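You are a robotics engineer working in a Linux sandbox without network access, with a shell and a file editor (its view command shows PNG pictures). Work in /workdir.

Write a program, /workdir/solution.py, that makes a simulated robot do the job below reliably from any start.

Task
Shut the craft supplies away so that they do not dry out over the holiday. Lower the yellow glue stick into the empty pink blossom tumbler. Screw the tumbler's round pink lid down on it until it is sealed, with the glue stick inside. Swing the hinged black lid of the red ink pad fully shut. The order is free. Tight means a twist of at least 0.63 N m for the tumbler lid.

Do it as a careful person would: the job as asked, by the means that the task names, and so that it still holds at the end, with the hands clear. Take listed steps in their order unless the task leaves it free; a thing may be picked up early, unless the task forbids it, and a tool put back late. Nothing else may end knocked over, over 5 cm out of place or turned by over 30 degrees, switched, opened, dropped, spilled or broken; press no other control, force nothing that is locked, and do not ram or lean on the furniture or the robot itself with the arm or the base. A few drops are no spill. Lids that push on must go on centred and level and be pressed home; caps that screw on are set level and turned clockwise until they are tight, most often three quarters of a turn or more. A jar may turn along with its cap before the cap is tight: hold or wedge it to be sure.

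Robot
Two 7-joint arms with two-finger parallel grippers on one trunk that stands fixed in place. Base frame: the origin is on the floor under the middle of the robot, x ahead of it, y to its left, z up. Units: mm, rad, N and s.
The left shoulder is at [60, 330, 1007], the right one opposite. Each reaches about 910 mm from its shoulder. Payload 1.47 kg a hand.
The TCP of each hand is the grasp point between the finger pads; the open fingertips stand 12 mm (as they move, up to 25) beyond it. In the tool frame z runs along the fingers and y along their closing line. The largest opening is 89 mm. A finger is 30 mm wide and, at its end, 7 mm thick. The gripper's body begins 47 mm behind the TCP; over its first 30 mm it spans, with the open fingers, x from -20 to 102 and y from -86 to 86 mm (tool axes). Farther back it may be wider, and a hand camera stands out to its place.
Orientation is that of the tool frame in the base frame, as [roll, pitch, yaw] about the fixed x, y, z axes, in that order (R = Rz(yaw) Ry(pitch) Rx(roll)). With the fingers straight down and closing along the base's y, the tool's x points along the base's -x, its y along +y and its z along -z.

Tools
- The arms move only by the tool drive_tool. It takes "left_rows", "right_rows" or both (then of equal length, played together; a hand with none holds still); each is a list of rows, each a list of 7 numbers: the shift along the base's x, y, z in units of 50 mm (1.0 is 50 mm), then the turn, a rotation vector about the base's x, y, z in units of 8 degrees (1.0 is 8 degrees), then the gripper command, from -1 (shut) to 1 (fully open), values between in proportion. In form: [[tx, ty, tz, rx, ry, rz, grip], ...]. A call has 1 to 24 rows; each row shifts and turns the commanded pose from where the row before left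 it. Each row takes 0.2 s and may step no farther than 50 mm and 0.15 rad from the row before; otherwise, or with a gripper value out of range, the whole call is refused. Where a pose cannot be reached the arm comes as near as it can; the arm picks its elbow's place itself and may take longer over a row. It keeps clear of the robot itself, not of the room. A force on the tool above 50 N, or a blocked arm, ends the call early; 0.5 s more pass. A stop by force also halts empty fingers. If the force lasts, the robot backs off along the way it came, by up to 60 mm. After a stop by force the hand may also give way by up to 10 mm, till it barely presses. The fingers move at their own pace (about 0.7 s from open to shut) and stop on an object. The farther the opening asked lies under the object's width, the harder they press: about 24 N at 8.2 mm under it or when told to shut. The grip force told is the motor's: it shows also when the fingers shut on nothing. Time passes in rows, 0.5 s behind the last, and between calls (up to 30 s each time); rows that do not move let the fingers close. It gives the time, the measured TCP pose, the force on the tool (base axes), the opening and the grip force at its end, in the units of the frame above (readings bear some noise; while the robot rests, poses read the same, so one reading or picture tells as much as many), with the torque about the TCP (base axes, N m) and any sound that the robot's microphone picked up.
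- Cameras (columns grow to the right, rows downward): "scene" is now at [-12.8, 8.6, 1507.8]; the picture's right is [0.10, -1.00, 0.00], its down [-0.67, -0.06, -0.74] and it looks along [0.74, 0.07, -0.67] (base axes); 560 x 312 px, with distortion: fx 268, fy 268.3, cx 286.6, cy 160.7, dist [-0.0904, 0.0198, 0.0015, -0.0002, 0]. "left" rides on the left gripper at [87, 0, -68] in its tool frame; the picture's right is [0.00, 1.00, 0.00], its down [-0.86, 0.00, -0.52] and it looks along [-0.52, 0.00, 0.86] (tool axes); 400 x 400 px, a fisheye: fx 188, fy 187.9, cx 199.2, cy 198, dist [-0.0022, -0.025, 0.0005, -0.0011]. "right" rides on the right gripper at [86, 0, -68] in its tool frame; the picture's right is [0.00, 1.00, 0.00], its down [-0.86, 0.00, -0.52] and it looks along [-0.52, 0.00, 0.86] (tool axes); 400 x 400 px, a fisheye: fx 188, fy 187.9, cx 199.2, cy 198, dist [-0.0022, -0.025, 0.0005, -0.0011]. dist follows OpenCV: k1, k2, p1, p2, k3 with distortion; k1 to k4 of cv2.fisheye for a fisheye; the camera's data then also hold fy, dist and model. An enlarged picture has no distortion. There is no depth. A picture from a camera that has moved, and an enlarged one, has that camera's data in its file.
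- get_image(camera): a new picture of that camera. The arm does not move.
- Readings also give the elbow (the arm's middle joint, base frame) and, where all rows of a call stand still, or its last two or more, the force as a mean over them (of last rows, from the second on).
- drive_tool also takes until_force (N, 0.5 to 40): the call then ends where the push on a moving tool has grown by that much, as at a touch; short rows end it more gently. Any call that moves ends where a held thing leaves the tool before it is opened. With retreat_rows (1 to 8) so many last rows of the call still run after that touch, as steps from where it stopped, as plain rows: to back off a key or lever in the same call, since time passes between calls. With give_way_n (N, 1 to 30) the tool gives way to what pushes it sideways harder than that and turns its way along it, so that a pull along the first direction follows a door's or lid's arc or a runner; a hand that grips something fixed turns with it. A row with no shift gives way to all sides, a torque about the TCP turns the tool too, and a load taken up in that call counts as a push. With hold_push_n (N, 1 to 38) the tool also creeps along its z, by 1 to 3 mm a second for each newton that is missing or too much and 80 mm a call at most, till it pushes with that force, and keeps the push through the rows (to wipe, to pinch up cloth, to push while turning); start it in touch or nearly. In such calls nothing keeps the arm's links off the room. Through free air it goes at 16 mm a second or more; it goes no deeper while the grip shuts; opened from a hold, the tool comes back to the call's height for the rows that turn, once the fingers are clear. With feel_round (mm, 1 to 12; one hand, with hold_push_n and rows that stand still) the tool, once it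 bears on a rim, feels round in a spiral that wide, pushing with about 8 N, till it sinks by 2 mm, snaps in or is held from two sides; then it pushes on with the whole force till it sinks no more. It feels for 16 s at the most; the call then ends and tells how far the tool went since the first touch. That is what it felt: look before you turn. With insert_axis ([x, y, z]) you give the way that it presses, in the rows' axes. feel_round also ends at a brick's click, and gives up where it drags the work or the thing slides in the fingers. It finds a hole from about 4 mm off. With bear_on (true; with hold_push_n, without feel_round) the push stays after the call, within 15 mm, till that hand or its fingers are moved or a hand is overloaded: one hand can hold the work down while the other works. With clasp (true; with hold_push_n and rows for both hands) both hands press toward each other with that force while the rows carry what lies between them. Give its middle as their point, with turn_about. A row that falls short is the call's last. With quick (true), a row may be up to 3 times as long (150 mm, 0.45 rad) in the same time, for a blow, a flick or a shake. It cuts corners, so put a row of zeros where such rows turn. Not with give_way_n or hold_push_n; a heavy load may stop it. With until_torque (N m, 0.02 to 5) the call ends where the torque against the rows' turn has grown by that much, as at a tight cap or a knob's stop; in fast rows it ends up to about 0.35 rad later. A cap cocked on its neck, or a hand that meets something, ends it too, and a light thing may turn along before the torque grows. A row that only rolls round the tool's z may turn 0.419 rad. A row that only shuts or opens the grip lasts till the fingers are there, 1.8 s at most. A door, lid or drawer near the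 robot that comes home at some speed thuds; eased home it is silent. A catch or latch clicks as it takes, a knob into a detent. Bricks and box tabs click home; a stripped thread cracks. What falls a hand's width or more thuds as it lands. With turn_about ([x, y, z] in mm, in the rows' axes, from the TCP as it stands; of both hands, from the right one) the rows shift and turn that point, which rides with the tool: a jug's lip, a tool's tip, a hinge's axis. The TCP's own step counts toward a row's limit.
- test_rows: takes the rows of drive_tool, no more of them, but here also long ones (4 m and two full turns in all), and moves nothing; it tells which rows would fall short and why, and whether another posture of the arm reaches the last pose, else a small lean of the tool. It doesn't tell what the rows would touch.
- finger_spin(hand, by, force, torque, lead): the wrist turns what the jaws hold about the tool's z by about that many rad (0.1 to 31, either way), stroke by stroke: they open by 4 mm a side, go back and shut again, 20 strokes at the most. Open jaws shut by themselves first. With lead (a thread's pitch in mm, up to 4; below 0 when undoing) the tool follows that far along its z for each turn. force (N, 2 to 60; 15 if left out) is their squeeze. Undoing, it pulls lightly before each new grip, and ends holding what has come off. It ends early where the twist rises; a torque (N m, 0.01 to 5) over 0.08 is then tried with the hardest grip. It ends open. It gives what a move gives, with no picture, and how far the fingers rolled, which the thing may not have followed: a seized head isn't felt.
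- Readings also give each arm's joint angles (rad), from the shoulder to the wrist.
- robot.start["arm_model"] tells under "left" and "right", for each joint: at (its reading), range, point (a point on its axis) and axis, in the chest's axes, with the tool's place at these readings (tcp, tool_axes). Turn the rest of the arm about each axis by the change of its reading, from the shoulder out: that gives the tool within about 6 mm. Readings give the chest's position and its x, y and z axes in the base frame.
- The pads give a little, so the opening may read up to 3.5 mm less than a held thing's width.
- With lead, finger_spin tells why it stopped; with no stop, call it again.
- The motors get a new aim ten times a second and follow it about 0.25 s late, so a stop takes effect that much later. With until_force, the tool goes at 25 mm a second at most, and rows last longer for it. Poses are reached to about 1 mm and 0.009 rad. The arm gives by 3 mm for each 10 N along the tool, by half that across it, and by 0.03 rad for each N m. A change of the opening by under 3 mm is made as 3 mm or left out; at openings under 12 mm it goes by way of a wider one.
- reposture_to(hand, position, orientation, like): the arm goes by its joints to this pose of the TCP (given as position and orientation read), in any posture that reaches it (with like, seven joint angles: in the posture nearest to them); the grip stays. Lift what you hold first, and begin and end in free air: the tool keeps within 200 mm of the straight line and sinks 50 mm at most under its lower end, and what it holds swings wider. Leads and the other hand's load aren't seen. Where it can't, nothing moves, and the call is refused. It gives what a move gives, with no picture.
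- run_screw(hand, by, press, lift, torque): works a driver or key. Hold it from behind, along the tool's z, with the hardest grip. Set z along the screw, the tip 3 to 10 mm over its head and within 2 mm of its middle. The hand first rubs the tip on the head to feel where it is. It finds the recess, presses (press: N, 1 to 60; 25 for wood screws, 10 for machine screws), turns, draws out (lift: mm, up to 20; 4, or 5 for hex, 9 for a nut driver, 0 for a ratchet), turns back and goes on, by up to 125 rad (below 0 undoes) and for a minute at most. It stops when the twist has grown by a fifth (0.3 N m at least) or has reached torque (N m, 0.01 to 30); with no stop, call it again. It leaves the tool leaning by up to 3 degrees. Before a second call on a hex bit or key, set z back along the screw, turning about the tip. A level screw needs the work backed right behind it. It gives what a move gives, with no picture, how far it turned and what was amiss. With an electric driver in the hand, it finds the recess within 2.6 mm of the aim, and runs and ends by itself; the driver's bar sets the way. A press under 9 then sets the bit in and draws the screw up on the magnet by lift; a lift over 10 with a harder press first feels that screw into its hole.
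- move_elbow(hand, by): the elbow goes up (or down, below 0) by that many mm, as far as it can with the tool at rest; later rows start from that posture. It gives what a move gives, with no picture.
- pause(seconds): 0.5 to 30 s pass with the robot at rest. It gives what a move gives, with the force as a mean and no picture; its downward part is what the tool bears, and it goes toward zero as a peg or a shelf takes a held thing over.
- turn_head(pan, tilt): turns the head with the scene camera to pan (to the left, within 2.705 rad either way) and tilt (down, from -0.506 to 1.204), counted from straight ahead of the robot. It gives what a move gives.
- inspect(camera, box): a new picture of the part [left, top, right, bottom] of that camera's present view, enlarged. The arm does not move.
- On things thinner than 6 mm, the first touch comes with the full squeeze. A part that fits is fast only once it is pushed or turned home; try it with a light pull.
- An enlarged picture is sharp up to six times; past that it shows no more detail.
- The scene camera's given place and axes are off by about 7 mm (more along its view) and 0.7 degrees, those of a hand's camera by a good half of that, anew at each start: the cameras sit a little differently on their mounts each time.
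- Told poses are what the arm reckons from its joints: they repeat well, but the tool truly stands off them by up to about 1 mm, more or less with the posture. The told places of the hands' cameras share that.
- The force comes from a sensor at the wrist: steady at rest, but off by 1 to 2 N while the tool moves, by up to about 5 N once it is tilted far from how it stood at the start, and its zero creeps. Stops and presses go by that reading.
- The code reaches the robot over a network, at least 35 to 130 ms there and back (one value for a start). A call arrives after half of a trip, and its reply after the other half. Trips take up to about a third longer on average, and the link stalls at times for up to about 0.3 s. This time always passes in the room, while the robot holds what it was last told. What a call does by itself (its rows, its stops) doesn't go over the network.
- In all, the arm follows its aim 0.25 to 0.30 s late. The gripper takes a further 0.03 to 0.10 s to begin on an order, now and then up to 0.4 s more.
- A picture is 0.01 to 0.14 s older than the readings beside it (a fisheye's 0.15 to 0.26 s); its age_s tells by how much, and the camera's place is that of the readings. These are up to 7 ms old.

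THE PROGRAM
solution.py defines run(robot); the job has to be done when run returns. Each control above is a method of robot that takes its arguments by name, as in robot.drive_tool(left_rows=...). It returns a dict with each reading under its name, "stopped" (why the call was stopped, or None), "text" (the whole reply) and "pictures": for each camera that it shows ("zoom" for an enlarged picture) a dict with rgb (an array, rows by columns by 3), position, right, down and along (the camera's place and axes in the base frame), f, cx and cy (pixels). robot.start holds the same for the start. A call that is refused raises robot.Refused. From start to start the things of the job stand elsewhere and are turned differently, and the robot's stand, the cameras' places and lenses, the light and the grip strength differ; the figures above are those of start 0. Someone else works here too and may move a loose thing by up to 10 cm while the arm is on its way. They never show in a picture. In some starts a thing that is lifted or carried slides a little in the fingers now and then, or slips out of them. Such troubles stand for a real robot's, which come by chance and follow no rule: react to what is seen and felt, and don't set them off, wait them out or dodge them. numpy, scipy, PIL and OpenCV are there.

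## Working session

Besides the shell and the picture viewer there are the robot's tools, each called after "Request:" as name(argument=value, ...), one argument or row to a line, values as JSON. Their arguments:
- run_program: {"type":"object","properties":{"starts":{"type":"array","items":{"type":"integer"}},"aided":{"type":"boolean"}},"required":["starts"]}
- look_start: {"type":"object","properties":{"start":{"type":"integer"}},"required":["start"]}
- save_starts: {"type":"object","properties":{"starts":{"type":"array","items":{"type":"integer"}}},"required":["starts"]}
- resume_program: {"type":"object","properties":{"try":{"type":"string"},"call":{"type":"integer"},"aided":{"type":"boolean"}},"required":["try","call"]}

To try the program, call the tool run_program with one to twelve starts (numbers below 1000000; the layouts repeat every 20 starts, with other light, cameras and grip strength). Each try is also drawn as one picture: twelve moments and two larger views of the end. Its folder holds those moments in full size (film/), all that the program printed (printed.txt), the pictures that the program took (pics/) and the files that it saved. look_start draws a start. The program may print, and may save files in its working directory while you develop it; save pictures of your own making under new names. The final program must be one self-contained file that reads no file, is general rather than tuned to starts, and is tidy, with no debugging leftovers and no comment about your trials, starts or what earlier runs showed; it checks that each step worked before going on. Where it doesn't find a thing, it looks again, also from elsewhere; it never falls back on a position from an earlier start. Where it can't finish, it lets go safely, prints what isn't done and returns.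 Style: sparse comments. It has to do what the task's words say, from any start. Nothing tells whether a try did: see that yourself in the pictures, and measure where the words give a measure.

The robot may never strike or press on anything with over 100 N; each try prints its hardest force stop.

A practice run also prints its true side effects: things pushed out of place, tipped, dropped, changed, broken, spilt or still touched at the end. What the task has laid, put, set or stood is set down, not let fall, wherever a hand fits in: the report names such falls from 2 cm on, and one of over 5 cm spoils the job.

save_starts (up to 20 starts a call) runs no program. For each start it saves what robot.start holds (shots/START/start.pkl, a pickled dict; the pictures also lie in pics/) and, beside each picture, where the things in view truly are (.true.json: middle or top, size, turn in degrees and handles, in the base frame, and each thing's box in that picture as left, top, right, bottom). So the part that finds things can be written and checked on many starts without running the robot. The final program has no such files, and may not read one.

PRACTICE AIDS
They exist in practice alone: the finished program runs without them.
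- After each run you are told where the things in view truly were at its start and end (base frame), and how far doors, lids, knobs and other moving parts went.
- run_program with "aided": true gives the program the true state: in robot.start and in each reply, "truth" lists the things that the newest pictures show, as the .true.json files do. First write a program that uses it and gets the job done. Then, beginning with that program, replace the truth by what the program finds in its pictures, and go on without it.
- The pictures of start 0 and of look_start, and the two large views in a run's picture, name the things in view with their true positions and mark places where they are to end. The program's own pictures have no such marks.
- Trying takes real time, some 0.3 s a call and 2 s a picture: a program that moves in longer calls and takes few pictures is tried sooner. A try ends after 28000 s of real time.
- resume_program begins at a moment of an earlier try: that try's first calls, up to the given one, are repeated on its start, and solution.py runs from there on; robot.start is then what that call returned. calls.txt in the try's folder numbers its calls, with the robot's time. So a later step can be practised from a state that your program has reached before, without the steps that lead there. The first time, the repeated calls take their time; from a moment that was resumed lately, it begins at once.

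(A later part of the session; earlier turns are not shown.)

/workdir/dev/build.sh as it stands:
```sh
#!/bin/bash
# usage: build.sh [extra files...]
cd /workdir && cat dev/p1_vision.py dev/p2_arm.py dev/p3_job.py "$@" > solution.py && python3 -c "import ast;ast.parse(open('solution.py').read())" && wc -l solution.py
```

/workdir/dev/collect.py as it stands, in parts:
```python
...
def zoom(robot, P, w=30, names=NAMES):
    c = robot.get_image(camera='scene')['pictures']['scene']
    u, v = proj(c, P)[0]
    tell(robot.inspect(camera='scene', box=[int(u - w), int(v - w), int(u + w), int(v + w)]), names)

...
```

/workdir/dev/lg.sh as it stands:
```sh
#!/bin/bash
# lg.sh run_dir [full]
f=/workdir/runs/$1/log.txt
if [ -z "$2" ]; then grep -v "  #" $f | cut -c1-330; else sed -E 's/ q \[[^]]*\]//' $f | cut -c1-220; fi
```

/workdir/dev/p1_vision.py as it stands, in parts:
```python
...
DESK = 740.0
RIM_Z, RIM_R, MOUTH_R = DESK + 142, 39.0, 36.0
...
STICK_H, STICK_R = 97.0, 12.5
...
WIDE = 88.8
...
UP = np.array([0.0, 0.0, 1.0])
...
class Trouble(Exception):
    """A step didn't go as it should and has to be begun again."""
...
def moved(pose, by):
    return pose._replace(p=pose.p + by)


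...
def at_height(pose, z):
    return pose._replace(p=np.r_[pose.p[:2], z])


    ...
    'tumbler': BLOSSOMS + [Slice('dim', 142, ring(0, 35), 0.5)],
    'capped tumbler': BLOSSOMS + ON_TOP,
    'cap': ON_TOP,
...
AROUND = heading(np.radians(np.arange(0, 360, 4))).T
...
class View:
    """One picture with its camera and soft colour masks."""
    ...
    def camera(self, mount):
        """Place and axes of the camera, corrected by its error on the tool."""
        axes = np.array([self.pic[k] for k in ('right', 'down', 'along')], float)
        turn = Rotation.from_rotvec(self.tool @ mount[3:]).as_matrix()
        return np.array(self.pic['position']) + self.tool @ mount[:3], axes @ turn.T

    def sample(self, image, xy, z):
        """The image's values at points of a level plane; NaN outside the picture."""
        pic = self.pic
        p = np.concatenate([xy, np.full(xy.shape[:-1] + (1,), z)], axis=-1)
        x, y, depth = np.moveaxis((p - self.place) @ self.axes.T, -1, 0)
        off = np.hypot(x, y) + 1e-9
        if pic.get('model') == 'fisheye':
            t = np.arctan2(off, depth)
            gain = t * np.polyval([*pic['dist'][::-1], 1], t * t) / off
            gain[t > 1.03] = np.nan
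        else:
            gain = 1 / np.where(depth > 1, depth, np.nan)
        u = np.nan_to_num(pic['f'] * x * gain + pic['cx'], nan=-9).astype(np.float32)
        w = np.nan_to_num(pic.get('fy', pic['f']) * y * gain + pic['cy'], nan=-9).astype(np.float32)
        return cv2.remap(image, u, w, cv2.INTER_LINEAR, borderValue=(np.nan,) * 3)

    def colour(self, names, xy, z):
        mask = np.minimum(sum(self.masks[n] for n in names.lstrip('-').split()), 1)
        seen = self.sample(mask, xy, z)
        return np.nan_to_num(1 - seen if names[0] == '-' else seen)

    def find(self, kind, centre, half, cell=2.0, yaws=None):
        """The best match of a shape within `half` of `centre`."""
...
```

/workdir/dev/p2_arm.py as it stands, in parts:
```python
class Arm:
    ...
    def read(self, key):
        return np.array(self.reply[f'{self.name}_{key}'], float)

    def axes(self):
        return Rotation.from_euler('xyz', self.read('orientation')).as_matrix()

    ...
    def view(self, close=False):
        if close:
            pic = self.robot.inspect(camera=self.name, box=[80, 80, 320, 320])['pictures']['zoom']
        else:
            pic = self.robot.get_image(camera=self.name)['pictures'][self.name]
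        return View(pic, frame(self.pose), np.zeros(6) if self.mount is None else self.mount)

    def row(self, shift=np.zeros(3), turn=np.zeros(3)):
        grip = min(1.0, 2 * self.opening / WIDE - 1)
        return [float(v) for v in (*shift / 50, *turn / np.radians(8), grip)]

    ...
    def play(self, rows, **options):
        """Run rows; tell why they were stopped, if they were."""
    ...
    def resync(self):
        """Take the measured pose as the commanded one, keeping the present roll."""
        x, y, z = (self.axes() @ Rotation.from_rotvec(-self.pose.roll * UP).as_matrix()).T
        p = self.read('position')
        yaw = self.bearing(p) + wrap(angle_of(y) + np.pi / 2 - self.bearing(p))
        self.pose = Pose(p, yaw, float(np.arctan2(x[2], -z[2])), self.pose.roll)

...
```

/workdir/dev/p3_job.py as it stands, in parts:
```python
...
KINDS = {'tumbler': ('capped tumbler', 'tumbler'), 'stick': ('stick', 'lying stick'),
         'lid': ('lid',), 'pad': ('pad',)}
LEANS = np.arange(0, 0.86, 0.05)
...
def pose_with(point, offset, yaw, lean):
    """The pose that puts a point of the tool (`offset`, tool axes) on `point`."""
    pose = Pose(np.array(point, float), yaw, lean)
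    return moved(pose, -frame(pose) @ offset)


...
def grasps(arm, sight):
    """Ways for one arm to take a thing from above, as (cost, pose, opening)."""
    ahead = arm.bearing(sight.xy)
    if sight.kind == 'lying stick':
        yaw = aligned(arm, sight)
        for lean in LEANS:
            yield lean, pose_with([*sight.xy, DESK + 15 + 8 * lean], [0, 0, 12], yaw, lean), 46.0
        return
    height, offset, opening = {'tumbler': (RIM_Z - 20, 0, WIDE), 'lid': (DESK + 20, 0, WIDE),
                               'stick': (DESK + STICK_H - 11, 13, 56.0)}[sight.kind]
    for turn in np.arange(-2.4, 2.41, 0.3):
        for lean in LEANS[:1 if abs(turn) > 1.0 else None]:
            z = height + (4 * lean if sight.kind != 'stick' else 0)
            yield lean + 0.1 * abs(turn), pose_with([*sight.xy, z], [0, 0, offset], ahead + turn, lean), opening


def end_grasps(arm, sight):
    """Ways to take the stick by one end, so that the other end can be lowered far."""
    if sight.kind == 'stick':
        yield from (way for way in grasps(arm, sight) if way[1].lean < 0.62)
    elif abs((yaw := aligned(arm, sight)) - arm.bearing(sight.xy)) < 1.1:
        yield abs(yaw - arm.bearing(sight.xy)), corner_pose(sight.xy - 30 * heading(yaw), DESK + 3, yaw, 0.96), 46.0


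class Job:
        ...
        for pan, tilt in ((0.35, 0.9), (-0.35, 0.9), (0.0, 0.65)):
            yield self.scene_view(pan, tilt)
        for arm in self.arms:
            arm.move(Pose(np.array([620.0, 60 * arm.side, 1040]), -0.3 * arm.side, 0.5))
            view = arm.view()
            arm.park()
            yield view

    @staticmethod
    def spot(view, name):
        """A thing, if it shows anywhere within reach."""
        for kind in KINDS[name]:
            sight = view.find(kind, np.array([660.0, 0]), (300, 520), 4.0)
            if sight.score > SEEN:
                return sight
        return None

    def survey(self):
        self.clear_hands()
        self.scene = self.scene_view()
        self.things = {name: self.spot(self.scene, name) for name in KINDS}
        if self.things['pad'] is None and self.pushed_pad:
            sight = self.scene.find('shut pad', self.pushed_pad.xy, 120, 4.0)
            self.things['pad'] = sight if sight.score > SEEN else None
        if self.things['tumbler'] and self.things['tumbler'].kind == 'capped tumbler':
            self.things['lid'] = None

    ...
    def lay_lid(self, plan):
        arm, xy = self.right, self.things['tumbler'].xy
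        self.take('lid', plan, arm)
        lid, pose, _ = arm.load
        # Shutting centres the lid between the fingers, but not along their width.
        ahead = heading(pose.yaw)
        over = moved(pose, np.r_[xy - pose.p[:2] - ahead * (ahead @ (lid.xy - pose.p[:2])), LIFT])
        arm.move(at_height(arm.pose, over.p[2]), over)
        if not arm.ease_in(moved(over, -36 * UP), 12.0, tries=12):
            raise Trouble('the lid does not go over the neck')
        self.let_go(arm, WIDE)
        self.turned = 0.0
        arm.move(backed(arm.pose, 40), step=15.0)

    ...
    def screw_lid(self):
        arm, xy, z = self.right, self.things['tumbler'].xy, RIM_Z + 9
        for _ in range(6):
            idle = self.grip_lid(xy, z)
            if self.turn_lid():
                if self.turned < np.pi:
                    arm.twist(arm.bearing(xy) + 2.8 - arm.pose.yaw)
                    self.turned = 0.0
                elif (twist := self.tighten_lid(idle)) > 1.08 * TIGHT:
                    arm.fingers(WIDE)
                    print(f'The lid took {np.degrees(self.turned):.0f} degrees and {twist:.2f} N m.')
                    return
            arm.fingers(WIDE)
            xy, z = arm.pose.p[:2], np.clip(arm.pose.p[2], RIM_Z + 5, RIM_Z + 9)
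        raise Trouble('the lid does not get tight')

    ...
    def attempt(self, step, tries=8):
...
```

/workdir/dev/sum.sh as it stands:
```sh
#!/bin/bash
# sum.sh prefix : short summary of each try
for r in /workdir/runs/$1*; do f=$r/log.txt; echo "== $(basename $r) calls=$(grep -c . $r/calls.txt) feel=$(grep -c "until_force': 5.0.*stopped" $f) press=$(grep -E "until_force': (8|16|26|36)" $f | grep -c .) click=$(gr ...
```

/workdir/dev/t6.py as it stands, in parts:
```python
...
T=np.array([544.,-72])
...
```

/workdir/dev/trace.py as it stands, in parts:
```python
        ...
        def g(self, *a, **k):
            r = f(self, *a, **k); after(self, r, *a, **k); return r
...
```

Request:
run_program(
  starts=[4,6,7,8,9,11,12,13],
  aided=true,
)

```text
start 4: the program ran to its end; ended at 229 s after 132 calls; force stops 0; side effects: none; picture: runs/020_start4/film.png
truly, at the start (base frame, mm): glue stick middle [720.0, -30.0, 788.0], turned -90.0 degrees; tumbler top [740.0, -150.0, 744.0], turned -90.0 degrees; blossom tumbler middle [740.0, -150.0, 811.0], turned -90.0 degrees; ink pad lid middle [734.0, 100.0, 784.0], turned to 100.6 degrees (shut 0.0, open 180.0)
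truly, at the end (base frame, mm): glue stick middle [686.0, -145.0, 792.0], turned -129.0 degrees; tumbler top [694.0, -150.0, 744.0], turned -95.0 degrees; blossom tumbler middle [694.0, -150.0, 811.0], turned -95.0 degrees; ink pad lid middle [684.0, 99.0, 755.0], turned to -0.0 degrees (shut 0.0, open 180.0); tumbler lid middle [694.0, -150.0, 880.0], turned -87.0 degrees; brown gel pen tip middle [871.0, -396.0, 746.0], slid to -0.0 (shut 0.0, open 4.0); rose highlighter cap middle [891.0, -364.0, 746.0], turned -83.0 degrees; pale pink highlighter cap middle [894.0, -379.0, 745.0], turned -82.0 degrees; coral felt pen cap middle [895.0, -345.0, 746.0], turned -87.0 degrees
truly, parts that move: ink pad lid turns from 0 (shut) to 180 (open) degrees: 100.6 at the start, -0 to 100.6 on the way, -0 at the end; left desk drawer slides from 0 (shut) to 330 (open) mm: 0 at the start, 0 to 0 on the way, 0 at the end; kitchen scale tare button slides from 0 (shut) to 2 (open) mm: -0 at the start, -0 to -0 on the way, -0 at the end; brown gel pen tip slides from 0 (shut) to 4 (open) mm: -0 at the start, -0 to -0 on the way, -0 at the end
The lid took 340 degrees and 0.85 N m.
All done.

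start 6: the program ran to its end; ended at 317 s after 201 calls; force stops 0; side effects: none; picture: runs/020_start6/film.png
truly, at the start (base frame, mm): glue stick middle [670.0, 70.0, 788.0], turned -90.0 degrees; blossom tumbler middle [690.0, -50.0, 811.0], turned -90.0 degrees; ink pad lid middle [684.0, 200.0, 784.0], turned to 100.6 degrees (shut 0.0, open 180.0)
truly, at the end (base frame, mm): glue stick middle [598.0, -41.0, 792.0], turned -95.0 degrees; tumbler top [585.0, -35.0, 744.0], turned -92.0 degrees; blossom tumbler middle [585.0, -35.0, 811.0], turned -92.0 degrees; ink pad lid middle [635.0, 200.0, 755.0], turned to -0.0 degrees (shut 0.0, open 180.0); ink pad middle [636.0, 200.0, 747.0], turned -90.0 degrees; brown gel pen tip middle [821.0, -296.0, 746.0], slid to -0.0 (shut 0.0, open 4.0); tumbler lid middle [585.0, -35.0, 880.0], turned -81.0 degrees; lilac puffy sticker middle [815.0, 258.0, 741.0], turned -90.0 degrees; pale pink highlighter cap middle [844.0, -279.0, 745.0], turned -82.0 degrees; rose highlighter cap middle [841.0, -264.0, 746.0], turned -83.0 degrees; rose puffy sticker middle [845.0, 282.0, 741.0], turned -90.0 degrees; blossom notebook middle [884.0, -396.0, 747.0], turned -81.0 degrees; raised right page middle [905.0, -527.0, 786.0], its own corners [[792.0, -483.0, 753.0], [814.0, -608.0, 802.0], [1016.0, -577.0, 802.0], [998.0, -451.0, 753.0]], 96% lying open; coral felt pen cap middle [845.0, -245.0, 746.0], turned -87.0 degrees; sticker sheet middle [850.0, 270.0, 740.0], turned -90.0 degrees; blue wave pen middle [878.0, -299.0, 745.0], turned -84.0 degrees
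truly, parts that move: ink pad lid turns from 0 (shut) to 180 (open) degrees: 100.6 at the start, -0 to 100.6 on the way, -0 at the end; left desk drawer slides from 0 (shut) to 330 (open) mm: 0 at the start, 0 to 0 on the way, 0 at the end; brown gel pen tip slides from 0 (shut) to 4 (open) mm: -0 at the start, -0 to -0 on the way, -0 at the end
stow_stick: the tumbler is not where it was seen
stow_stick: the views of the tumbler disagree
The lid took 339 degrees and 0.85 N m.
All done.

start 7: the program ran to its end; ended at 219 s after 122 calls; force stops 0; side effects: none; picture: runs/020_start7/film.png
truly, at the start (base frame, mm): glue stick middle [670.0, -30.0, 788.0], turned -90.0 degrees; tumbler top [690.0, -150.0, 744.0], turned -90.0 degrees; blossom tumbler middle [690.0, -150.0, 811.0], turned -90.0 degrees; ink pad lid middle [684.0, 100.0, 784.0], turned to 100.6 degrees (shut 0.0, open 180.0)
truly, at the end (base frame, mm): glue stick middle [684.0, -150.0, 792.0], turned -119.0 degrees; tumbler top [688.0, -151.0, 744.0], turned -97.0 degrees; blossom tumbler middle [688.0, -151.0, 811.0], turned -97.0 degrees; ink pad lid middle [635.0, 99.0, 755.0], turned to -0.0 degrees (shut 0.0, open 180.0); tumbler lid middle [688.0, -151.0, 880.0], turned -85.0 degrees; brown gel pen tip middle [821.0, -396.0, 746.0], slid to -0.0 (shut 0.0, open 4.0); rose highlighter cap middle [841.0, -364.0, 746.0], turned -83.0 degrees; pale pink highlighter cap middle [844.0, -379.0, 745.0], turned -82.0 degrees; coral felt pen cap middle [845.0, -345.0, 746.0], turned -87.0 degrees; blue wave pen middle [878.0, -399.0, 745.0], turned -84.0 degrees; brown gel pen middle [880.0, -387.0, 745.0], turned -81.0 degrees; blossom notebook middle [884.0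, -496.0, 747.0], turned -81.0 degrees; rose highlighter middle [897.0, -357.0, 745.0], turned -83.0 degrees; pale pink highlighter middle [900.0, -372.0, 745.0], turned -82.0 degrees; brown gel pen clip middle [916.0, -385.0, 748.0], turned to -0.0 degrees (shut 0.0, open 12.0); coral felt pen middle [901.0, -342.0, 745.0], turned -87.0 degrees
truly, parts that move: ink pad lid turns from 0 (shut) to 180 (open) degrees: 100.6 at the start, -0 to 100.6 on the way, -0 at the end; blue wave pen clip turns from 0 (shut) to 12 (open) degrees: -0 at the start, -0 to -0 on the way, -0 at the end; left desk drawer slides from 0 (shut) to 330 (open) mm: 0 at the start, 0 to 0 on the way, 0 at the end; brown gel pen tip slides from 0 (shut) to 4 (open) mm: -0 at the start, -0 to -0 on the way, -0 at the end; brown gel pen clip turns from 0 (shut) to 12 (open) degrees: -0 at the start, -0 to -0 on the way, -0 at the end
The lid took 341 degrees and 0.90 N m.
All done.

start 8: the program ran to its end; ended at 312 s after 189 calls; force stops 0; side effects: none; picture: runs/020_start8/film.png
truly, at the start (base frame, mm): glue stick middle [720.0, 170.0, 788.0], turned -90.0 degrees; tumbler top [740.0, 50.0, 744.0], turned -90.0 degrees; blossom tumbler middle [740.0, 50.0, 811.0], turned -90.0 degrees; ink pad lid middle [734.0, 300.0, 784.0], turned to 100.6 degrees (shut 0.0, open 180.0)
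truly, at the end (base frame, mm): glue stick middle [627.0, 20.0, 792.0], turned 14.0 degrees; tumbler top [626.0, 18.0, 744.0], turned -87.0 degrees; blossom tumbler middle [626.0, 18.0, 811.0], turned -87.0 degrees; ink pad lid middle [684.0, 300.0, 755.0], turned to -0.0 degrees (shut 0.0, open 180.0); ink pad middle [685.0, 300.0, 747.0], turned -90.0 degrees; lilac puffy sticker middle [865.0, 358.0, 741.0], turned -90.0 degrees; tumbler lid middle [626.0, 18.0, 880.0], turned -81.0 degrees; rose puffy sticker middle [895.0, 382.0, 741.0], turned -90.0 degrees; sticker sheet middle [900.0, 370.0, 740.0], turned -90.0 degrees; red felt pen cap middle [927.0, -636.0, 861.0], turned 78.0 degrees; brown felt pen cap middle [938.0, -628.0, 861.0], turned -12.0 degrees; raised right page middle [955.0, -427.0, 786.0], its own corners [[843.0, -383.0, 753.0], [864.0, -508.0, 802.0], [1066.0, -477.0, 802.0], [1048.0, -351.0, 753.0]], 96% lying open
truly, parts that move: ink pad lid turns from 0 (shut) to 180 (open) degrees: 100.6 at the start, -0 to 100.6 on the way, -0 at the end; left desk drawer slides from 0 (shut) to 330 (open) mm: 0 at the start, 0 to 0 on the way, 0 at the end; kitchen scale tare button slides from 0 (shut) to 2 (open) mm: -0 at the start, -0 to -0 on the way, -0 at the end; brown gel pen tip slides from 0 (shut) to 4 (open) mm: -0 at the start, -0 to -0 on the way, -0 at the end
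shut_pad: the pad is not where it was seen
stow_stick: stopped in row 6 (left hand): the held thing left the tool
The lid took 340 degrees and 0.88 N m.
All done.

start 9: the program ran to its end; ended at 224 s after 119 calls; force stops 0; side effects: none; picture: runs/020_start9/film.png
truly, at the start (base frame, mm): glue stick middle [620.0, 70.0, 788.0], turned -90.0 degrees; tumbler top [640.0, -50.0, 744.0], turned -90.0 degrees; blossom tumbler middle [640.0, -50.0, 811.0], turned -90.0 degrees; ink pad lid middle [634.0, 200.0, 784.0], turned to 100.6 degrees (shut 0.0, open 180.0); ink pad middle [584.0, 200.0, 747.0], turned -90.0 degrees
truly, at the end (base frame, mm): glue stick middle [646.0, -54.0, 792.0], turned -103.0 degrees; tumbler top [639.0, -49.0, 744.0], turned -92.0 degrees; blossom tumbler middle [639.0, -49.0, 811.0], turned -92.0 degrees; ink pad lid middle [584.0, 200.0, 755.0], turned to -0.0 degrees (shut 0.0, open 180.0); brown gel pen tip middle [771.0, -296.0, 746.0], slid to -0.0 (shut 0.0, open 4.0); ink pad middle [585.0, 200.0, 747.0], turned -90.0 degrees; pale pink highlighter cap middle [794.0, -279.0, 745.0], turned -82.0 degrees; raised right page middle [855.0, -527.0, 786.0], its own corners [[742.0, -483.0, 753.0], [764.0, -608.0, 802.0], [966.0, -577.0, 802.0], [948.0, -451.0, 753.0]], 96% lying open; blossom notebook middle [834.0, -396.0, 747.0], turned -81.0 degrees; lilac puffy sticker middle [765.0, 258.0, 741.0], turned -90.0 degrees; rose highlighter cap middle [791.0, -264.0, 746.0], turned -83.0 degrees; rose puffy sticker middle [795.0, 282.0, 741.0], turned -90.0 degrees; tumbler lid middle [639.0, -49.0, 880.0], turned -77.0 degrees; coral felt pen cap middle [795.0, -245.0, 746.0], turned -87.0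 degrees; blue wave pen middle [828.0, -299.0, 745.0], turned -84.0 degrees; sticker sheet middle [800.0, 270.0, 740.0], turned -90.0 degrees
truly, parts that move: ink pad lid turns from 0 (shut) to 180 (open) degrees: 100.6 at the start, -0 to 100.6 on the way, -0 at the end; notebook cover turns from 0 (shut) to 180 (open) degrees: 180 at the start, 180 to 180 on the way, 180 at the end; left desk drawer slides from 0 (shut) to 330 (open) mm: 0 at the start, 0 to 0 on the way, 0 at the end; brown gel pen tip slides from 0 (shut) to 4 (open) mm: -0 at the start, -0 to -0 on the way, -0 at the end
The lid took 338 degrees and 0.85 N m.
All done.

start 11: the program ran to its end; ended at 289 s after 173 calls; force stops 0; side effects: none; picture: runs/020_start11/film.png
truly, at the start (base frame, mm): glue stick middle [770.0, 70.0, 788.0], turned -90.0 degrees; tumbler top [790.0, -50.0, 744.0], turned -90.0 degrees; blossom tumbler middle [790.0, -50.0, 811.0], turned -90.0 degrees; ink pad lid middle [784.0, 200.0, 784.0], turned to 100.6 degrees (shut 0.0, open 180.0)
truly, at the end (base frame, mm): glue stick middle [669.0, -80.0, 792.0], turned -119.0 degrees; tumbler top [671.0, -81.0, 744.0], turned -92.0 degrees; blossom tumbler middle [671.0, -81.0, 811.0], turned -92.0 degrees; ink pad lid middle [735.0, 200.0, 755.0], turned to -0.0 degrees (shut 0.0, open 180.0); tumbler lid middle [671.0, -81.0, 880.0], turned -87.0 degrees; ink pad middle [736.0, 200.0, 747.0], turned -90.0 degrees
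truly, parts that move: ink pad lid turns from 0 (shut) to 180 (open) degrees: 100.6 at the start, -0 to 100.6 on the way, -0 at the end; left desk drawer slides from 0 (shut) to 330 (open) mm: 0 at the start, 0 to 0 on the way, 0 at the end; brown gel pen tip slides from 0 (shut) to 4 (open) mm: -0 at the start, -0 to -0 on the way, -0 at the end
stow_stick: the tumbler is not where it was seen
The lid took 339 degrees and 0.91 N m.
All done.

start 12: the program ran to its end; ended at 315 s after 186 calls; force stops 0; side effects: none; picture: runs/020_start12/film.png
truly, at the start (base frame, mm): glue stick middle [720.0, 20.0, 788.0], turned -90.0 degrees; tumbler top [740.0, -100.0, 744.0], turned -90.0 degrees; blossom tumbler middle [740.0, -100.0, 811.0], turned -90.0 degrees; ink pad lid middle [734.0, 150.0, 784.0], turned to 100.6 degrees (shut 0.0, open 180.0)
truly, at the end (base frame, mm): glue stick middle [632.0, -107.0, 792.0], turned -104.0 degrees; tumbler top [619.0, -95.0, 744.0], turned -96.0 degrees; blossom tumbler middle [619.0, -95.0, 811.0], turned -96.0 degrees; ink pad lid middle [685.0, 150.0, 755.0], turned to -0.0 degrees (shut 0.0, open 180.0); tumbler lid middle [619.0, -95.0, 880.0], turned -87.0 degrees; brown gel pen tip middle [871.0, -346.0, 746.0], slid to -0.0 (shut 0.0, open 4.0); ink pad middle [686.0, 150.0, 747.0], turned -90.0 degrees; pale pink highlighter cap middle [894.0, -329.0, 745.0], turned -82.0 degrees; rose highlighter cap middle [891.0, -314.0, 746.0], turned -83.0 degrees; coral felt pen cap middle [895.0, -295.0, 746.0], turned -87.0 degrees
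truly, parts that move: ink pad lid turns from 0 (shut) to 180 (open) degrees: 100.6 at the start, -0 to 100.6 on the way, -0 at the end; left desk drawer slides from 0 (shut) to 330 (open) mm: 0 at the start, 0 to 0 on the way, 0 at the end; kitchen scale tare button slides from 0 (shut) to 2 (open) mm: -0 at the start, -0 to -0 on the way, -0 at the end; brown gel pen tip slides from 0 (shut) to 4 (open) mm: -0 at the start, -0 to -0 on the way, -0 at the end
The lid took 341 degrees and 0.93 N m.
All done.

start 13: the program ran to its end; ended at 277 s after 166 calls; force stops 0; side effects: none; picture: runs/020_start13/film.png
truly, at the start (base frame, mm): glue stick middle [720.0, 70.0, 788.0], turned -90.0 degrees; tumbler top [740.0, -50.0, 744.0], turned -90.0 degrees; blossom tumbler middle [740.0, -50.0, 811.0], turned -90.0 degrees; ink pad lid middle [734.0, 200.0, 784.0], turned to 100.6 degrees (shut 0.0, open 180.0)
truly, at the end (base frame, mm): glue stick middle [672.0, -69.0, 792.0], turned -129.0 degrees; tumbler top [665.0, -64.0, 744.0], turned -118.0 degrees; blossom tumbler middle [665.0, -64.0, 811.0], turned -118.0 degrees; ink pad lid middle [685.0, 200.0, 755.0], turned to -0.0 degrees (shut 0.0, open 180.0); tumbler lid middle [665.0, -64.0, 880.0], turned -106.0 degrees; ink pad middle [686.0, 200.0, 747.0], turned -90.0 degrees; brown gel pen tip middle [871.0, -296.0, 746.0], slid to -0.0 (shut 0.0, open 4.0); lilac puffy sticker middle [865.0, 258.0, 741.0], turned -90.0 degrees; pale pink highlighter cap middle [894.0, -279.0, 745.0], turned -82.0 degrees; rose highlighter cap middle [891.0, -264.0, 746.0], turned -83.0 degrees
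truly, parts that move: ink pad lid turns from 0 (shut) to 180 (open) degrees: 100.6 at the start, -0 to 100.6 on the way, -0 at the end; left desk drawer slides from 0 (shut) to 330 (open) mm: 0 at the start, 0 to 0 on the way, 0 at the end; kitchen scale tare button slides from 0 (shut) to 2 (open) mm: -0 at the start, -0 to -0 on the way, -0 at the end; brown gel pen tip slides from 0 (shut) to 4 (open) mm: -0 at the start, -0 to -0 on the way, -0 at the end
The lid took 339 degrees and 0.88 N m.
All done.
```

```bash
cd /workdir; mkdir -p bak/v1 && cp dev/p?_*.py bak/v1/; dev/sum.sh 020; dev/lg.sh 020_start8 | grep -v "   fit" | cut -c1-260 | sed -n '14,36p'
```

```text
== 020_start11 calls=173 feel=1 press=1 click=1 other=
  33.6 place tumbler [675. -85.]
  69.4 PRINT stow_stick: the tumbler is not where it was seen
  72.8 place tumbler [675. -85.]
 122.5 entry left [674.9 -84.1 997. ] yaw -0.59 lean 0.35
 275.4 PRINT The lid took 339 degrees and 0.91 N m.
== 020_start12 calls=186 feel=2 press=1 click=1 other=
  36.2 place tumbler [ 685. -115.]
  94.1 entry left [ 683.3 -113.3  997.8] yaw -0.62 lean 0.45
 120.7 place tumbler [ 655. -105.]
 152.2 place tumbler [620. -95.]
 302.2 PRINT The lid took 341 degrees and 0.93 N m.
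== 020_start13 calls=166 feel=1 press=1 click=1 other=
  32.1 place tumbler [665. -65.]
  89.8 entry left [664.2 -64.9 997. ] yaw -0.58 lean 0.28
 263.2 PRINT The lid took 339 degrees and 0.88 N m.
== 020_start4 calls=132 feel=1 press=1 click=1 other=
  32.9 place tumbler [ 695. -150.]
  78.8 entry right [ 696.6 -149.1  998.3] yaw 0.28 lean 0.15
 216.1 PRINT The lid took 340 degrees and 0.85 N m.
== 020_start6 calls=201 feel=1 press=1 click=1 other=
  35.8 PRINT stow_stick: the tumbler is not where it was seen
  39.4 place tumbler [660. -55.]
  53.0 PRINT stow_stick: the views of the tumbler disagree
  57.7 place tumbler [660. -60.]
 111.1 entry left [653.6 -55.7 997.9] yaw -0.58 lean 0.23
 136.7 place tumbler [625. -50.]
 166.6 place tumbler [585. -35.]
 303.9 PRINT The lid took 339 degrees and 0.85 N m.
== 020_start7 calls=122 feel=1 press=1 click=1 other=
  64.3 entry right [ 690.3 -150.2  998.2] yaw 0.28 lean 0.05
 206.5 PRINT The lid took 341 degrees and 0.90 N m.
== 020_start8 calls=189 feel=1 press=1 click=1 other=heard: thud stopped in row ;
  11.1 PRINT shut_pad: the pad is not where it was seen
  41.1 place tumbler [625.  15.]
 111.4 entry left [625.4  14.8 997.2] yaw -0.51 lean 0.05
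 113.7 PRINT stow_stick: stopped in row 6 (left hand): the held thing left the tool
 144.7 entry left [624.9  14.9 993.4] yaw 0.99 lean -0.30
 297.0 PRINT The lid took 340 degrees and 0.88 N m.
== 020_start9 calls=119 feel=1 press=1 click=1 other=
  65.1 entry left [637.2 -47.3 998.5] yaw -0.58 lean 0.13
 210.4 PRINT The lid took 338 degrees and 0.85 N m.
  74.5 survey tumbler [624.  24.] s=0.79 err=[-1.  8.] | stick [728. 176.] s=0.70 err=[8. 6.] | lid [708. -92.] s=0.92 err=[8. 8.] | shut pad [686. 302.] s=0.97 yaw=0 err=[1. 2.] skew [32. -8.] padlid -0.0 truelid [[700.0, -100.0, 751.0], 0] truestick [[720.0,
  79.1 look right high tumbler [622.2  12.3] s=0.79 err=[-2.8 -3.7]
  87.4 mount right [-0.2 -0.7 -2.5 -0.   1.8  0. ]
  87.4 look right close tumbler [625.   15.4] s=0.79 err=[-0.  -0.6]
  89.0 look right close tumbler [625.  15.] s=0.79 err=[ 0. -1.]
  89.0 grasp tumbler right [625.  15. 874.] yaw 0.55 lean 0.00
  97.8 look left high stick [724. 168.] s=0.75 err=[ 4. -2.]
 101.5 look left close stick [720. 170.] s=0.85 err=[0. 0.]
 103.9 look left close stick [720. 170.] s=0.84 err=[0. 0.]
 103.9 grasp stick left [718.7 170.3 838.9] yaw -0.24 lean 0.10
 111.4 entry left [625.4  14.8 997.2] yaw -0.51 lean 0.05
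 113.7 PRINT stow_stick: stopped in row 6 (left hand): the held thing left the tool
 118.0 survey tumbler [624.  24.] s=0.79 err=[-1.  8.] | lying stick [654. 210.] s=0.76 yaw=154 err=[2. 4.] | lid [708. -92.] s=0.92 err=[8. 8.] | shut pad [684. 300.] s=0.96 yaw=-178 err=[-1.  0.] skew [32. -8.] padlid -0.0 truelid [[700.0, -100.0, 751.0], 0]
 123.3 look right high tumbler [625.9  15.5] s=0.79 err=[ 0.9 -0.5]
 124.8 look right close tumbler [625.1  15.3] s=0.79 err=[ 0.1 -0.7]
 124.8 grasp tumbler right [625.1  15.3 874. ] yaw 0.55 lean 0.00
 133.8 look left high lying stick [650. 204.] s=0.87 yaw=152 err=[-2. -2.]
 137.1 look left close lying stick [650. 206.] s=0.92 yaw=152 err=[-2.  0.]
 137.1 grasp stick left [613.4 225.5 769.3] yaw -0.49 lean 0.96
 144.7 entry left [624.9  14.9 993.4] yaw 0.99 lean -0.30
 174.6 survey tumbler [628.  24.] s=0.77 err=[1. 7.] | None | lid [708. -92.] s=0.93 err=[8. 8.] | shut pad [684. 302.] s=0.97 yaw=0 err=[-1.  2.] skew [32. -8.] padlid -0.0 truelid [[700.0, -100.0, 751.0], 0] truestick [[627.0, 19.0, 792.0], 0]
 178.9 look right high tumbler [628.1  18.4] s=0.77 err=[1.1 1.4]
 181.3 look right close tumbler [627.8  17.7] s=0.77 err=[0.8 0.7]
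```

```bash
cd /workdir && dev/lg.sh 020_start12 full | grep -A42 "grasp lid" | cut -c1-140 | grep -v "driv 2  "; grep -h -E "look right close (lid|tumbler)|mount" runs/020_start12/log.txt | cut -c1-120
```

```text
 210.8 grasp lid right [ 699.2 -250.3  760. ] yaw 0.13 lean 0.00
 217.1   #138 r driv 15 {'until_force': 5.0} [699.7, -250.5, 760.6] [3.14, 0.01, 0.12] F [0.1, 0.3, -0.2] Tz 0.02 w 88.7 0.2 
 218.7   #139 r driv 1  [699.6, -250.5, 760.8] [3.14, 0.01, 0.12] F [0.0, 0.3, -0.2] Tz 0.01 w 86.4 27.6 
 221.4   #140 r driv 10  [619.3, -96.6, 923.7] [3.14, 0.0, 0.13] F [0.0, 0.4, -0.8] Tz 0.01 w 86.0 26.7 
 225.0   #142 r driv 15 {'until_force': 5.0} [620.0, -96.2, 906.9] [-3.14, 0.0, 0.13] F [-0.1, 0.1, -0.7] Tz 0.02 w 86.0 26.9 stopped in row
 225.8   #143 r driv 1  [620.1, -96.2, 906.8] [-3.14, 0.0, 0.13] F [0.0, 0.2, 1.0] Tz 0.02 w 86.0 26.5 
 228.3   #145 r driv 4  [618.4, -95.4, 911.5] [-3.14, 0.0, 0.13] F [0.1, 0.4, -0.7] Tz 0.02 w 86.0 27.3 
 232.2   #147 r driv 12 {'until_force': 5.0} [619.1, -95.7, 896.6] [3.14, 0.0, 0.13] F [0.0, 0.3, 0.1] Tz 0.01 w 86.0 26.8 stopped in row 11
 233.6   #148 r driv 1  [619.1, -95.7, 896.6] [3.14, 0.0, 0.13] F [-0.1, 0.4, -0.1] Tz 0.01 w 88.7 0.0 
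 235.1   #149 r driv 4  [618.5, -95.5, 936.6] [-3.14, 0.0, 0.13] F [0.2, 0.4, -0.2] Tz 0.02 w 88.7 0.1 
 241.2   #151 r driv 22  [618.7, -97.9, 924.1] [3.14, 0.0, 3.0] F [0.2, 0.0, 0.0] Tz 0.01 w 88.7 0.1 
 242.1   #152 r driv 1  [619.1, -96.0, 924.0] [3.14, -0.0, 3.0] F [0.1, 0.4, -0.2] Tz 0.01 w 88.7 0.0 
 246.8   #154 r driv 15 {'until_force': 5.0} [618.8, -96.0, 891.4] [3.14, -0.0, 3.0] F [0.0, 0.2, 0.0] Tz 0.02 w 88.7 0.0 
 249.5   #156 r driv 1  [618.8, -95.9, 892.1] [3.14, -0.0, 3.0] F [-0.1, 2.3, 2.5] Tz 0.01 w 86.4 27.5 
 254.9   #157 r driv 24 {'hold_push_n': 6.0, 'until_torque': 0.25} [620.6, -95.9, 890.8] [-3.14, -0.01, 0.6] F [0.9, 2.1, 4.9] Tz 0.09 w 86.
 259.8   #158 r driv 21 {'hold_push_n': 6.0, 'until_torque': 0.25} [620.2, -96.5, 889.2] [3.14, -0.0, -1.5] F [-0.9, 0.9, 5.7] Tz 0.1 w 86.4
 261.6   #159 r driv 1  [620.2, -96.9, 889.3] [3.14, -0.0, -1.5] F [0.1, 0.1, -0.2] Tz 0.01 w 88.7 0.0 
 263.1   #160 r driv 4  [618.9, -96.8, 920.1] [3.14, -0.0, -1.5] F [0.1, 0.4, -0.4] Tz 0.01 w 88.7 0.0 
 263.9   #161 r driv 1  [620.2, -95.6, 924.1] [3.14, -0.0, -1.5] F [0.1, 0.3, -0.3] Tz 0.01 w 88.7 0.1 
 269.4   #162 r driv 24  [620.3, -95.9, 923.6] [3.14, 0.0, 1.77] F [-0.2, 0.4, -0.3] Tz 0.01 w 88.7 0.0 
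 272.0   #163 r driv 10  [620.4, -95.7, 923.6] [-3.14, 0.0, 2.99] F [-0.3, 0.5, -0.7] Tz 0.01 w 88.7 0.1 
 276.8   #165 r driv 15 {'until_force': 5.0} [620.1, -96.0, 889.9] [-3.14, 0.0, 2.99] F [0.3, 0.4, -0.2] Tz 0.01 w 88.7 0.0 
 279.4   #167 r driv 1  [620.2, -95.7, 891.0] [-3.14, 0.0, 2.99] F [-0.2, 0.2, 2.3] Tz 0.01 w 86.7 28.0 
 284.9   #168 r driv 24 {'hold_push_n': 6.0, 'until_torque': 0.25} [620.0, -96.0, 890.1] [-3.14, 0.0, 1.8] F [-2.1, -0.9, 5.3] Tz 0.1 w 86.7
 286.8   #169 r driv 24 {'hold_push_n': 6.0, 'until_torque': 0.25} [619.8, -95.9, 890.0] [-3.14, 0.0, 1.55] F [-1.0, 0.0, 0.7] Tz -0.23 w 86
 288.3   #170 r driv 4 {'hold_push_n': 12.0} [620.5, -95.3, 890.0] [-3.14, 0.0, 1.53] F [-4.5, -2.7, 12.0] Tz 0.32 w 86.7 28.1 
 289.8   #171 r driv 4 {'hold_push_n': 12.0} [620.7, -94.9, 890.0] [-3.14, 0.0, 1.5] F [-5.0, -2.8, 12.1] Tz 0.47 w 86.7 28.2 
 291.2   #172 r driv 4 {'hold_push_n': 12.0} [620.7, -94.9, 890.0] [-3.14, -0.0, 1.47] F [-4.8, -2.2, 11.9] Tz 0.53 w 86.7 27.7 
 292.7   #173 r driv 4 {'hold_push_n': 12.0} [620.7, -94.8, 889.9] [-3.14, -0.0, 1.44] F [-4.7, -2.1, 11.6] Tz 0.59 w 86.7 27.8 
 294.1   #174 r driv 4 {'hold_push_n': 12.0} [620.5, -94.6, 890.0] [-3.14, -0.0, 1.4] F [-4.4, -2.3, 11.6] Tz 0.66 w 86.7 27.8 
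 295.6   #175 r driv 4 {'hold_push_n': 12.0} [620.4, -94.4, 890.0] [-3.14, 0.0, 1.37] F [-4.7, -1.9, 11.7] Tz 0.74 w 86.7 27.9 
 297.1   #176 r driv 4 {'hold_push_n': 12.0} [620.4, -94.3, 889.9] [-3.14, -0.0, 1.33] F [-4.7, -1.9, 11.8] Tz 0.8 w 86.7 28.2 
 298.5   #177 r driv 4 {'hold_push_n': 12.0} [620.3, -94.1, 889.8] [-3.14, -0.0, 1.3] F [-4.4, -1.8, 11.5] Tz 0.83 w 86.7 27.9 
  49.9 mount right [ 1.6 -3.4 -7.5 -0.1  0.4 -0. ]
  49.9 look right close tumbler [ 739.6 -100.7] s=0.89 err=[-0.4 -0.7]
  75.4 look right close tumbler [ 685.8 -115.1] s=0.85 err=[-0.2 -0.1]
 128.5 look right close tumbler [ 685.6 -115.4] s=0.85 err=[-0.4 -0.4]
 152.2 look right close tumbler [ 655.1 -105.2] s=0.85 err=[ 0.1 -0.2]
 155.5 look right close tumbler [ 654.8 -104.9] s=0.85 err=[-0.2  0.1]
 182.1 look right close tumbler [619.2 -95.9] s=0.83 err=[0.2 0.1]
 206.1 look right close tumbler [619.  -96.4] s=0.83 err=[-0.  -0.4]
 210.8 look right close lid [ 699.2 -250.3] s=0.88 err=[-0.8 -0.3]
```

```bash
cd /workdir && for s in 6 12; do grep survey runs/020_start$s/log.txt | tail -4 | cut -c1-200; done; cat > dev/t9.py <<'EOF'
import sys, glob, json; sys.path.insert(0,'dev')
from p1_vision import *; from data import *
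np.set_printoptions(linewidth=200, precision=1, suppress=True)
for run in sorted(glob.glob('runs/020_start*')+glob.glob('runs/018_start*')):
    fs=[f for f in sorted(glob.glob(run+'/pics/*zoom.json')) if json.load(open(f))['position'][2]>1300]
    v=View(pic('/workdir/'+fs[-2][:-5])); T=v.find('tumbler',[660,0],(300,520),4.0)
    print(run[5:], fs[-2][-13:-5], f'{T.score:.2f}', *[f'{k} {(g:=v.find(k,[660,0],(300,520),4.0)).score:.2f} {g.xy-T.xy}' for k in ('stick','lying stick','capped tumbler','pad')])
EOF
python3 dev/t9.py
```

```text
 136.7 survey tumbler [660. -60.] s=0.80 err=[ 1. -1.] | stick [728. -68.] s=0.55 err=[55. -3.] | lid [ 656. -196.] s=0.95 err=[6. 4.] | shut pad [636. 190.] s=0.97 yaw=0 err=[  0. -10.] skew [ 19.5 -
 160.8 survey tumbler [628. -48.] s=0.77 err=[4. 0.] | stick [688. -52.] s=0.73 err=[50.  1.] | lid [ 656. -196.] s=0.96 err=[6. 4.] | shut pad [636. 190.] s=0.97 yaw=0 err=[  0. -10.] skew [ 19.5 -11
 188.9 survey tumbler [588. -36.] s=0.76 err=[ 3. -1.] | stick [644. -40.] s=0.64 err=[45.  1.] | lid [ 656. -196.] s=0.96 err=[6. 4.] | shut pad [636. 190.] s=0.97 yaw=0 err=[  0. -10.] skew [ 19.5 -
 316.6 survey capped tumbler [588. -36.] s=0.85 err=[ 3. -1.] | None | None | shut pad [636. 190.] s=0.97 yaw=0 err=[  0. -10.] skew [ 19.5 -11.3] padlid -0.0 truelid [[585.0, -35.0, 880.0], 0] truest
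 120.7 survey tumbler [ 680. -120.] s=0.85 err=[-6. -5.] | stick [ 756. -132.] s=0.46 err=[56. -6.] | lid [ 700. -256.] s=0.87 err=[ 0. -6.] | shut pad [688. 148.] s=0.98 yaw=0 err=[ 2. -2.] skew [0. 
 146.9 survey tumbler [ 648. -108.] s=0.85 err=[-7. -3.] | stick [ 720. -124.] s=0.57 err=[51. -8.] | lid [ 700. -256.] s=0.88 err=[ 0. -6.] | shut pad [688. 148.] s=0.98 yaw=0 err=[ 2. -2.] skew [0. 
 175.4 survey tumbler [ 612. -100.] s=0.83 err=[-7. -4.] | stick [ 680. -112.] s=0.55 err=[47. -6.] | lid [ 700. -256.] s=0.88 err=[ 0. -6.] | shut pad [688. 148.] s=0.98 yaw=0 err=[ 2. -2.] skew [0. 
 315.1 survey capped tumbler [616. -96.] s=0.76 err=[-3. -1.] | None | None | shut pad [688. 148.] s=0.98 yaw=0 err=[ 2. -2.] skew [0. 0.] padlid -0.0 truelid [[619.0, -95.0, 880.0], 0] truestick [[63
018_start1 121_zoom 0.80 stick 0.00 [-272.  -64.] lying stick 0.05 [ 286. -252.] capped tumbler 0.04 [0. 4.] pad 0.05 [ 90. 230.]
018_start14 077_zoom 0.71 stick 0.09 [60.  0.] lying stick 0.19 [108.  24.] capped tumbler 0.05 [-16.   0.] pad 0.05 [-40. 254.]
018_start18 108_zoom 0.76 stick 0.02 [ 56. -16.] lying stick 0.07 [ 86. -14.] capped tumbler 0.04 [-16.   8.] pad 0.05 [  8. 270.]
018_start2 097_zoom 0.84 stick 0.00 [-116.  408.] lying stick 0.04 [128. -44.] capped tumbler 0.04 [0. 0.] pad 0.05 [ 50. 258.]
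020_start11 125_zoom 0.90 stick 0.00 [-308. -156.] lying stick 0.04 [136. -64.] capped tumbler 0.04 [0. 0.] pad 0.05 [ 58. 288.]
020_start12 142_zoom 0.83 stick 0.55 [ 68. -12.] lying stick 0.26 [118. -42.] capped tumbler 0.04 [0. 0.] pad 0.05 [ 72. 258.]
020_start13 098_zoom 0.88 stick 0.18 [72.  0.] lying stick 0.20 [122.  10.] capped tumbler 0.04 [0. 0.] pad 0.05 [ 16. 272.]
020_start4 084_zoom 0.87 stick 0.00 [-304.  356.] lying stick 0.04 [126. -70.] capped tumbler 0.10 [-4. -4.] pad 0.05 [ -8. 264.]
020_start6 162_zoom 0.77 stick 0.63 [60. -4.] lying stick 0.28 [110. -30.] capped tumbler 0.04 [0. 0.] pad 0.05 [ 50. 238.]
020_start7 073_zoom 0.86 stick 0.00 [-328.  232.] lying stick 0.05 [272. -86.] capped tumbler 0.06 [-20.   8.] pad 0.05 [-54. 264.]
020_start8 143_zoom 0.77 stick 0.01 [60.  4.] lying stick 0.05 [354. -40.] capped tumbler 0.04 [0. 0.] pad 0.05 [ 54. 280.]
020_start9 071_zoom 0.78 stick 0.03 [60. -8.] lying stick 0.19 [108.  10.] capped tumbler 0.05 [-20.   0.] pad 0.05 [-44. 254.]
```

```bash
cd /workdir && python3 - <<'EOF'
s=open('dev/p1_vision.py').read()
old=s[s.index("    def sample(self"):s.index("    def colour(self")]
new='''    def pixels(self, xy, z):
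        """Where points of a level plane show in the picture; -9 where they can't."""
        pic = self.pic
        p = np.concatenate([xy, np.full(xy.shape[:-1] + (1,), z)], axis=-1)
        x, y, depth = np.moveaxis((p - self.place) @ self.axes.T, -1, 0)
        off = np.hypot(x, y) + 1e-9
        if pic.get('model') == 'fisheye':
            t = np.arctan2(off, depth)
            gain = t * np.polyval([*pic['dist'][::-1], 1], t * t) / off
            gain[t > 1.03] = np.nan
        else:
            gain = 1 / np.where(depth > 1, depth, np.nan)
        uv = np.stack([pic['f'] * x * gain + pic['cx'], pic.get('fy', pic['f']) * y * gain + pic['cy']], axis=-1)
        return np.nan_to_num(uv, nan=-9).astype(np.float32)

    def sample(self, image, xy, z):
        """The image's values at points of a level plane; NaN outside the picture."""
        return cv2.remap(image, self.pixels(xy, z), None, cv2.INTER_LINEAR, borderValue=(np.nan,) * 3)

    def ignore_mouth(self, xy):
        """Drop the yellow that the tumbler's steel lining mirrors."""
        edge = self.pixels(xy + (RIM_R + 6) * AROUND, RIM_Z)
        if (edge != -9).all():
            cv2.fillConvexPoly(self.masks['yellow'], edge.astype(np.int32), 0)

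'''
s=s.replace(old,new)
open('dev/p1_vision.py','w').write(s)

s=open('dev/p3_job.py').read()
old=s[s.index("    @staticmethod\n    def spot"):s.index("        for kind in KINDS[name]:")]
s=s.replace(old,'''    def spot(self, view, name):
        """A thing, if it shows anywhere within reach."""
        if name == 'stick' and self.things['tumbler']:
            view.ignore_mouth(self.things['tumbler'].xy)
''')
s=s.replace("""        self.things = {name: self.spot(self.scene, name) for name in KINDS}
""","""        for name in KINDS:
            self.things[name] = self.spot(self.scene, name)
""")
old=s[s.index("    height, offset, opening = {'tumbler'"):s.index("def end_grasps")]
s=s.replace(old,"""    for turn in np.arange(-2.4, 2.41, 0.3):
        for lean in LEANS[:1 if abs(turn) > 1.0 else None]:
            z, offset, opening = {'tumbler': (RIM_Z - 20 + 4 * lean, 0, WIDE),
                                  'lid': (DESK + 4 + 12.7 * np.cos(lean) + 15 * np.sin(lean), 0, WIDE),
                                  'stick': (DESK + STICK_H - 11, 13, 56.0)}[sight.kind]
            yield lean + 0.1 * abs(turn), pose_with([*sight.xy, z], [0, 0, offset], ahead + turn, lean), opening


""")
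s=s.replace("moved(over, -36 * UP), 12.0, tries=12)","moved(over, -36 * UP), 14.0, tries=12)")
s=s.replace("self.things['tumbler'].xy, RIM_Z + 9\n","self.things['tumbler'].xy, RIM_Z + 6\n").replace("np.clip(arm.pose.p[2], RIM_Z + 5, RIM_Z + 9)","RIM_Z + 3")
open('dev/p3_job.py','w').write(s)
s=open('dev/t9.py').read()
s=s.replace("    print(run[5:]","    v.ignore_mouth(T.xy)\n    print(run[5:]")
open('dev/t9.py','w').write(s)
EOF
python3 dev/t9.py | cut -c1-100; python3 dev/t6.py | head -4; dev/build.sh dev/trace.py
```

```text
018_start1 121_zoom 0.80 stick 0.00 [-272.  -64.] lying stick 0.05 [ 286. -252.] capped tumbler 0.04
018_start14 077_zoom 0.71 stick 0.00 [-64. 412.] lying stick 0.05 [290. 200.] capped tumbler 0.05 [-
018_start18 108_zoom 0.76 stick 0.00 [-164.  516.] lying stick 0.05 [332. 212.] capped tumbler 0.04 
018_start2 097_zoom 0.84 stick 0.00 [-116.  408.] lying stick 0.04 [128. -44.] capped tumbler 0.04 [
020_start11 125_zoom 0.90 stick 0.00 [-308. -156.] lying stick 0.04 [136. -64.] capped tumbler 0.04 
020_start12 142_zoom 0.83 stick 0.00 [-252.  200.] lying stick 0.05 [ 258. -228.] capped tumbler 0.0
020_start13 098_zoom 0.88 stick 0.00 [-296.  128.] lying stick 0.05 [ 214. -206.] capped tumbler 0.0
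020_start4 084_zoom 0.87 stick 0.00 [-304.  356.] lying stick 0.04 [126. -70.] capped tumbler 0.10 [
020_start6 162_zoom 0.77 stick 0.01 [-184.   56.] lying stick 0.04 [-140.   82.] capped tumbler 0.04
020_start7 073_zoom 0.86 stick 0.00 [-328.  232.] lying stick 0.05 [272. -86.] capped tumbler 0.06 [
020_start8 143_zoom 0.77 stick 0.00 [-180.   88.] lying stick 0.05 [354. -40.] capped tumbler 0.04 [
020_start9 071_zoom 0.78 stick 0.00 [-268.  168.] lying stick 0.05 [292. 144.] capped tumbler 0.05 [
0 scene 0.95 [-18.  -4.] 2nd 0.05 || 1.00 [-2.1  0.8] 1.00 2nd 0.19 | 1.00 [-2.6  0.7] 0.96 2nd 0.20 | 
3 scene 0.81 [-32.   2.] 2nd 0.09 || 0.99 [-0.9  3.7] 0.97 2nd 0.16 | 0.99 [-1.1  3.5] 0.91 2nd 0.20 | 
11 scene 0.94 [2. 6.] 2nd 0.03 || 1.00 [-35.7  34.5] 1.00 2nd 0.16 | 1.00 [-25.5  25.3] 0.98 2nd 0.16 | 
14 scene 0.70 [10. -4.] 2nd 0.16 || 0.93 [-3.7 -5.4] 0.99 2nd 0.15 | 0.57 [-4.4 -5.1] 0.94 2nd 0.17 | 
1018 solution.py
```

```bash
cd /workdir && cat > dev/m3.py <<'EOF'

def MAIN(robot):
    job = Job(robot); rng = np.random.default_rng(int(robot.start['right_position'][2] * 10 + robot.start['left_position'][0] * 7))
    job.attempt(job.shut_pad)
    drops = [0]
    entry0 = Job.entry
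    def entry(self, arm):
        e = entry0(self, arm)
        if drops[0] >= 4: return e
        drops[0] += 1
        up = at_height(arm.pose, e.p[2])
        rows = arm.rows(arm.pose, up, 48.0) + [arm.row()] + arm.rows(up, e, 48.0)
        k = int(rng.integers(1, min(len(rows), 7)))
        for r in rows[k:]: r[6] = 0.0
        LOG('DROP at row', k, 'of', len(rows))
        arm.opening = 44.0; arm.load = None
        arm.play(rows); arm.resync()
        raise Trouble('dropped on purpose')
    Job.entry = entry
    print(job.attempt(job.stow_stick, 12)); job.survey()
EOF
dev/build.sh dev/trace.py dev/m3.py
```

```text
1038 solution.py
```

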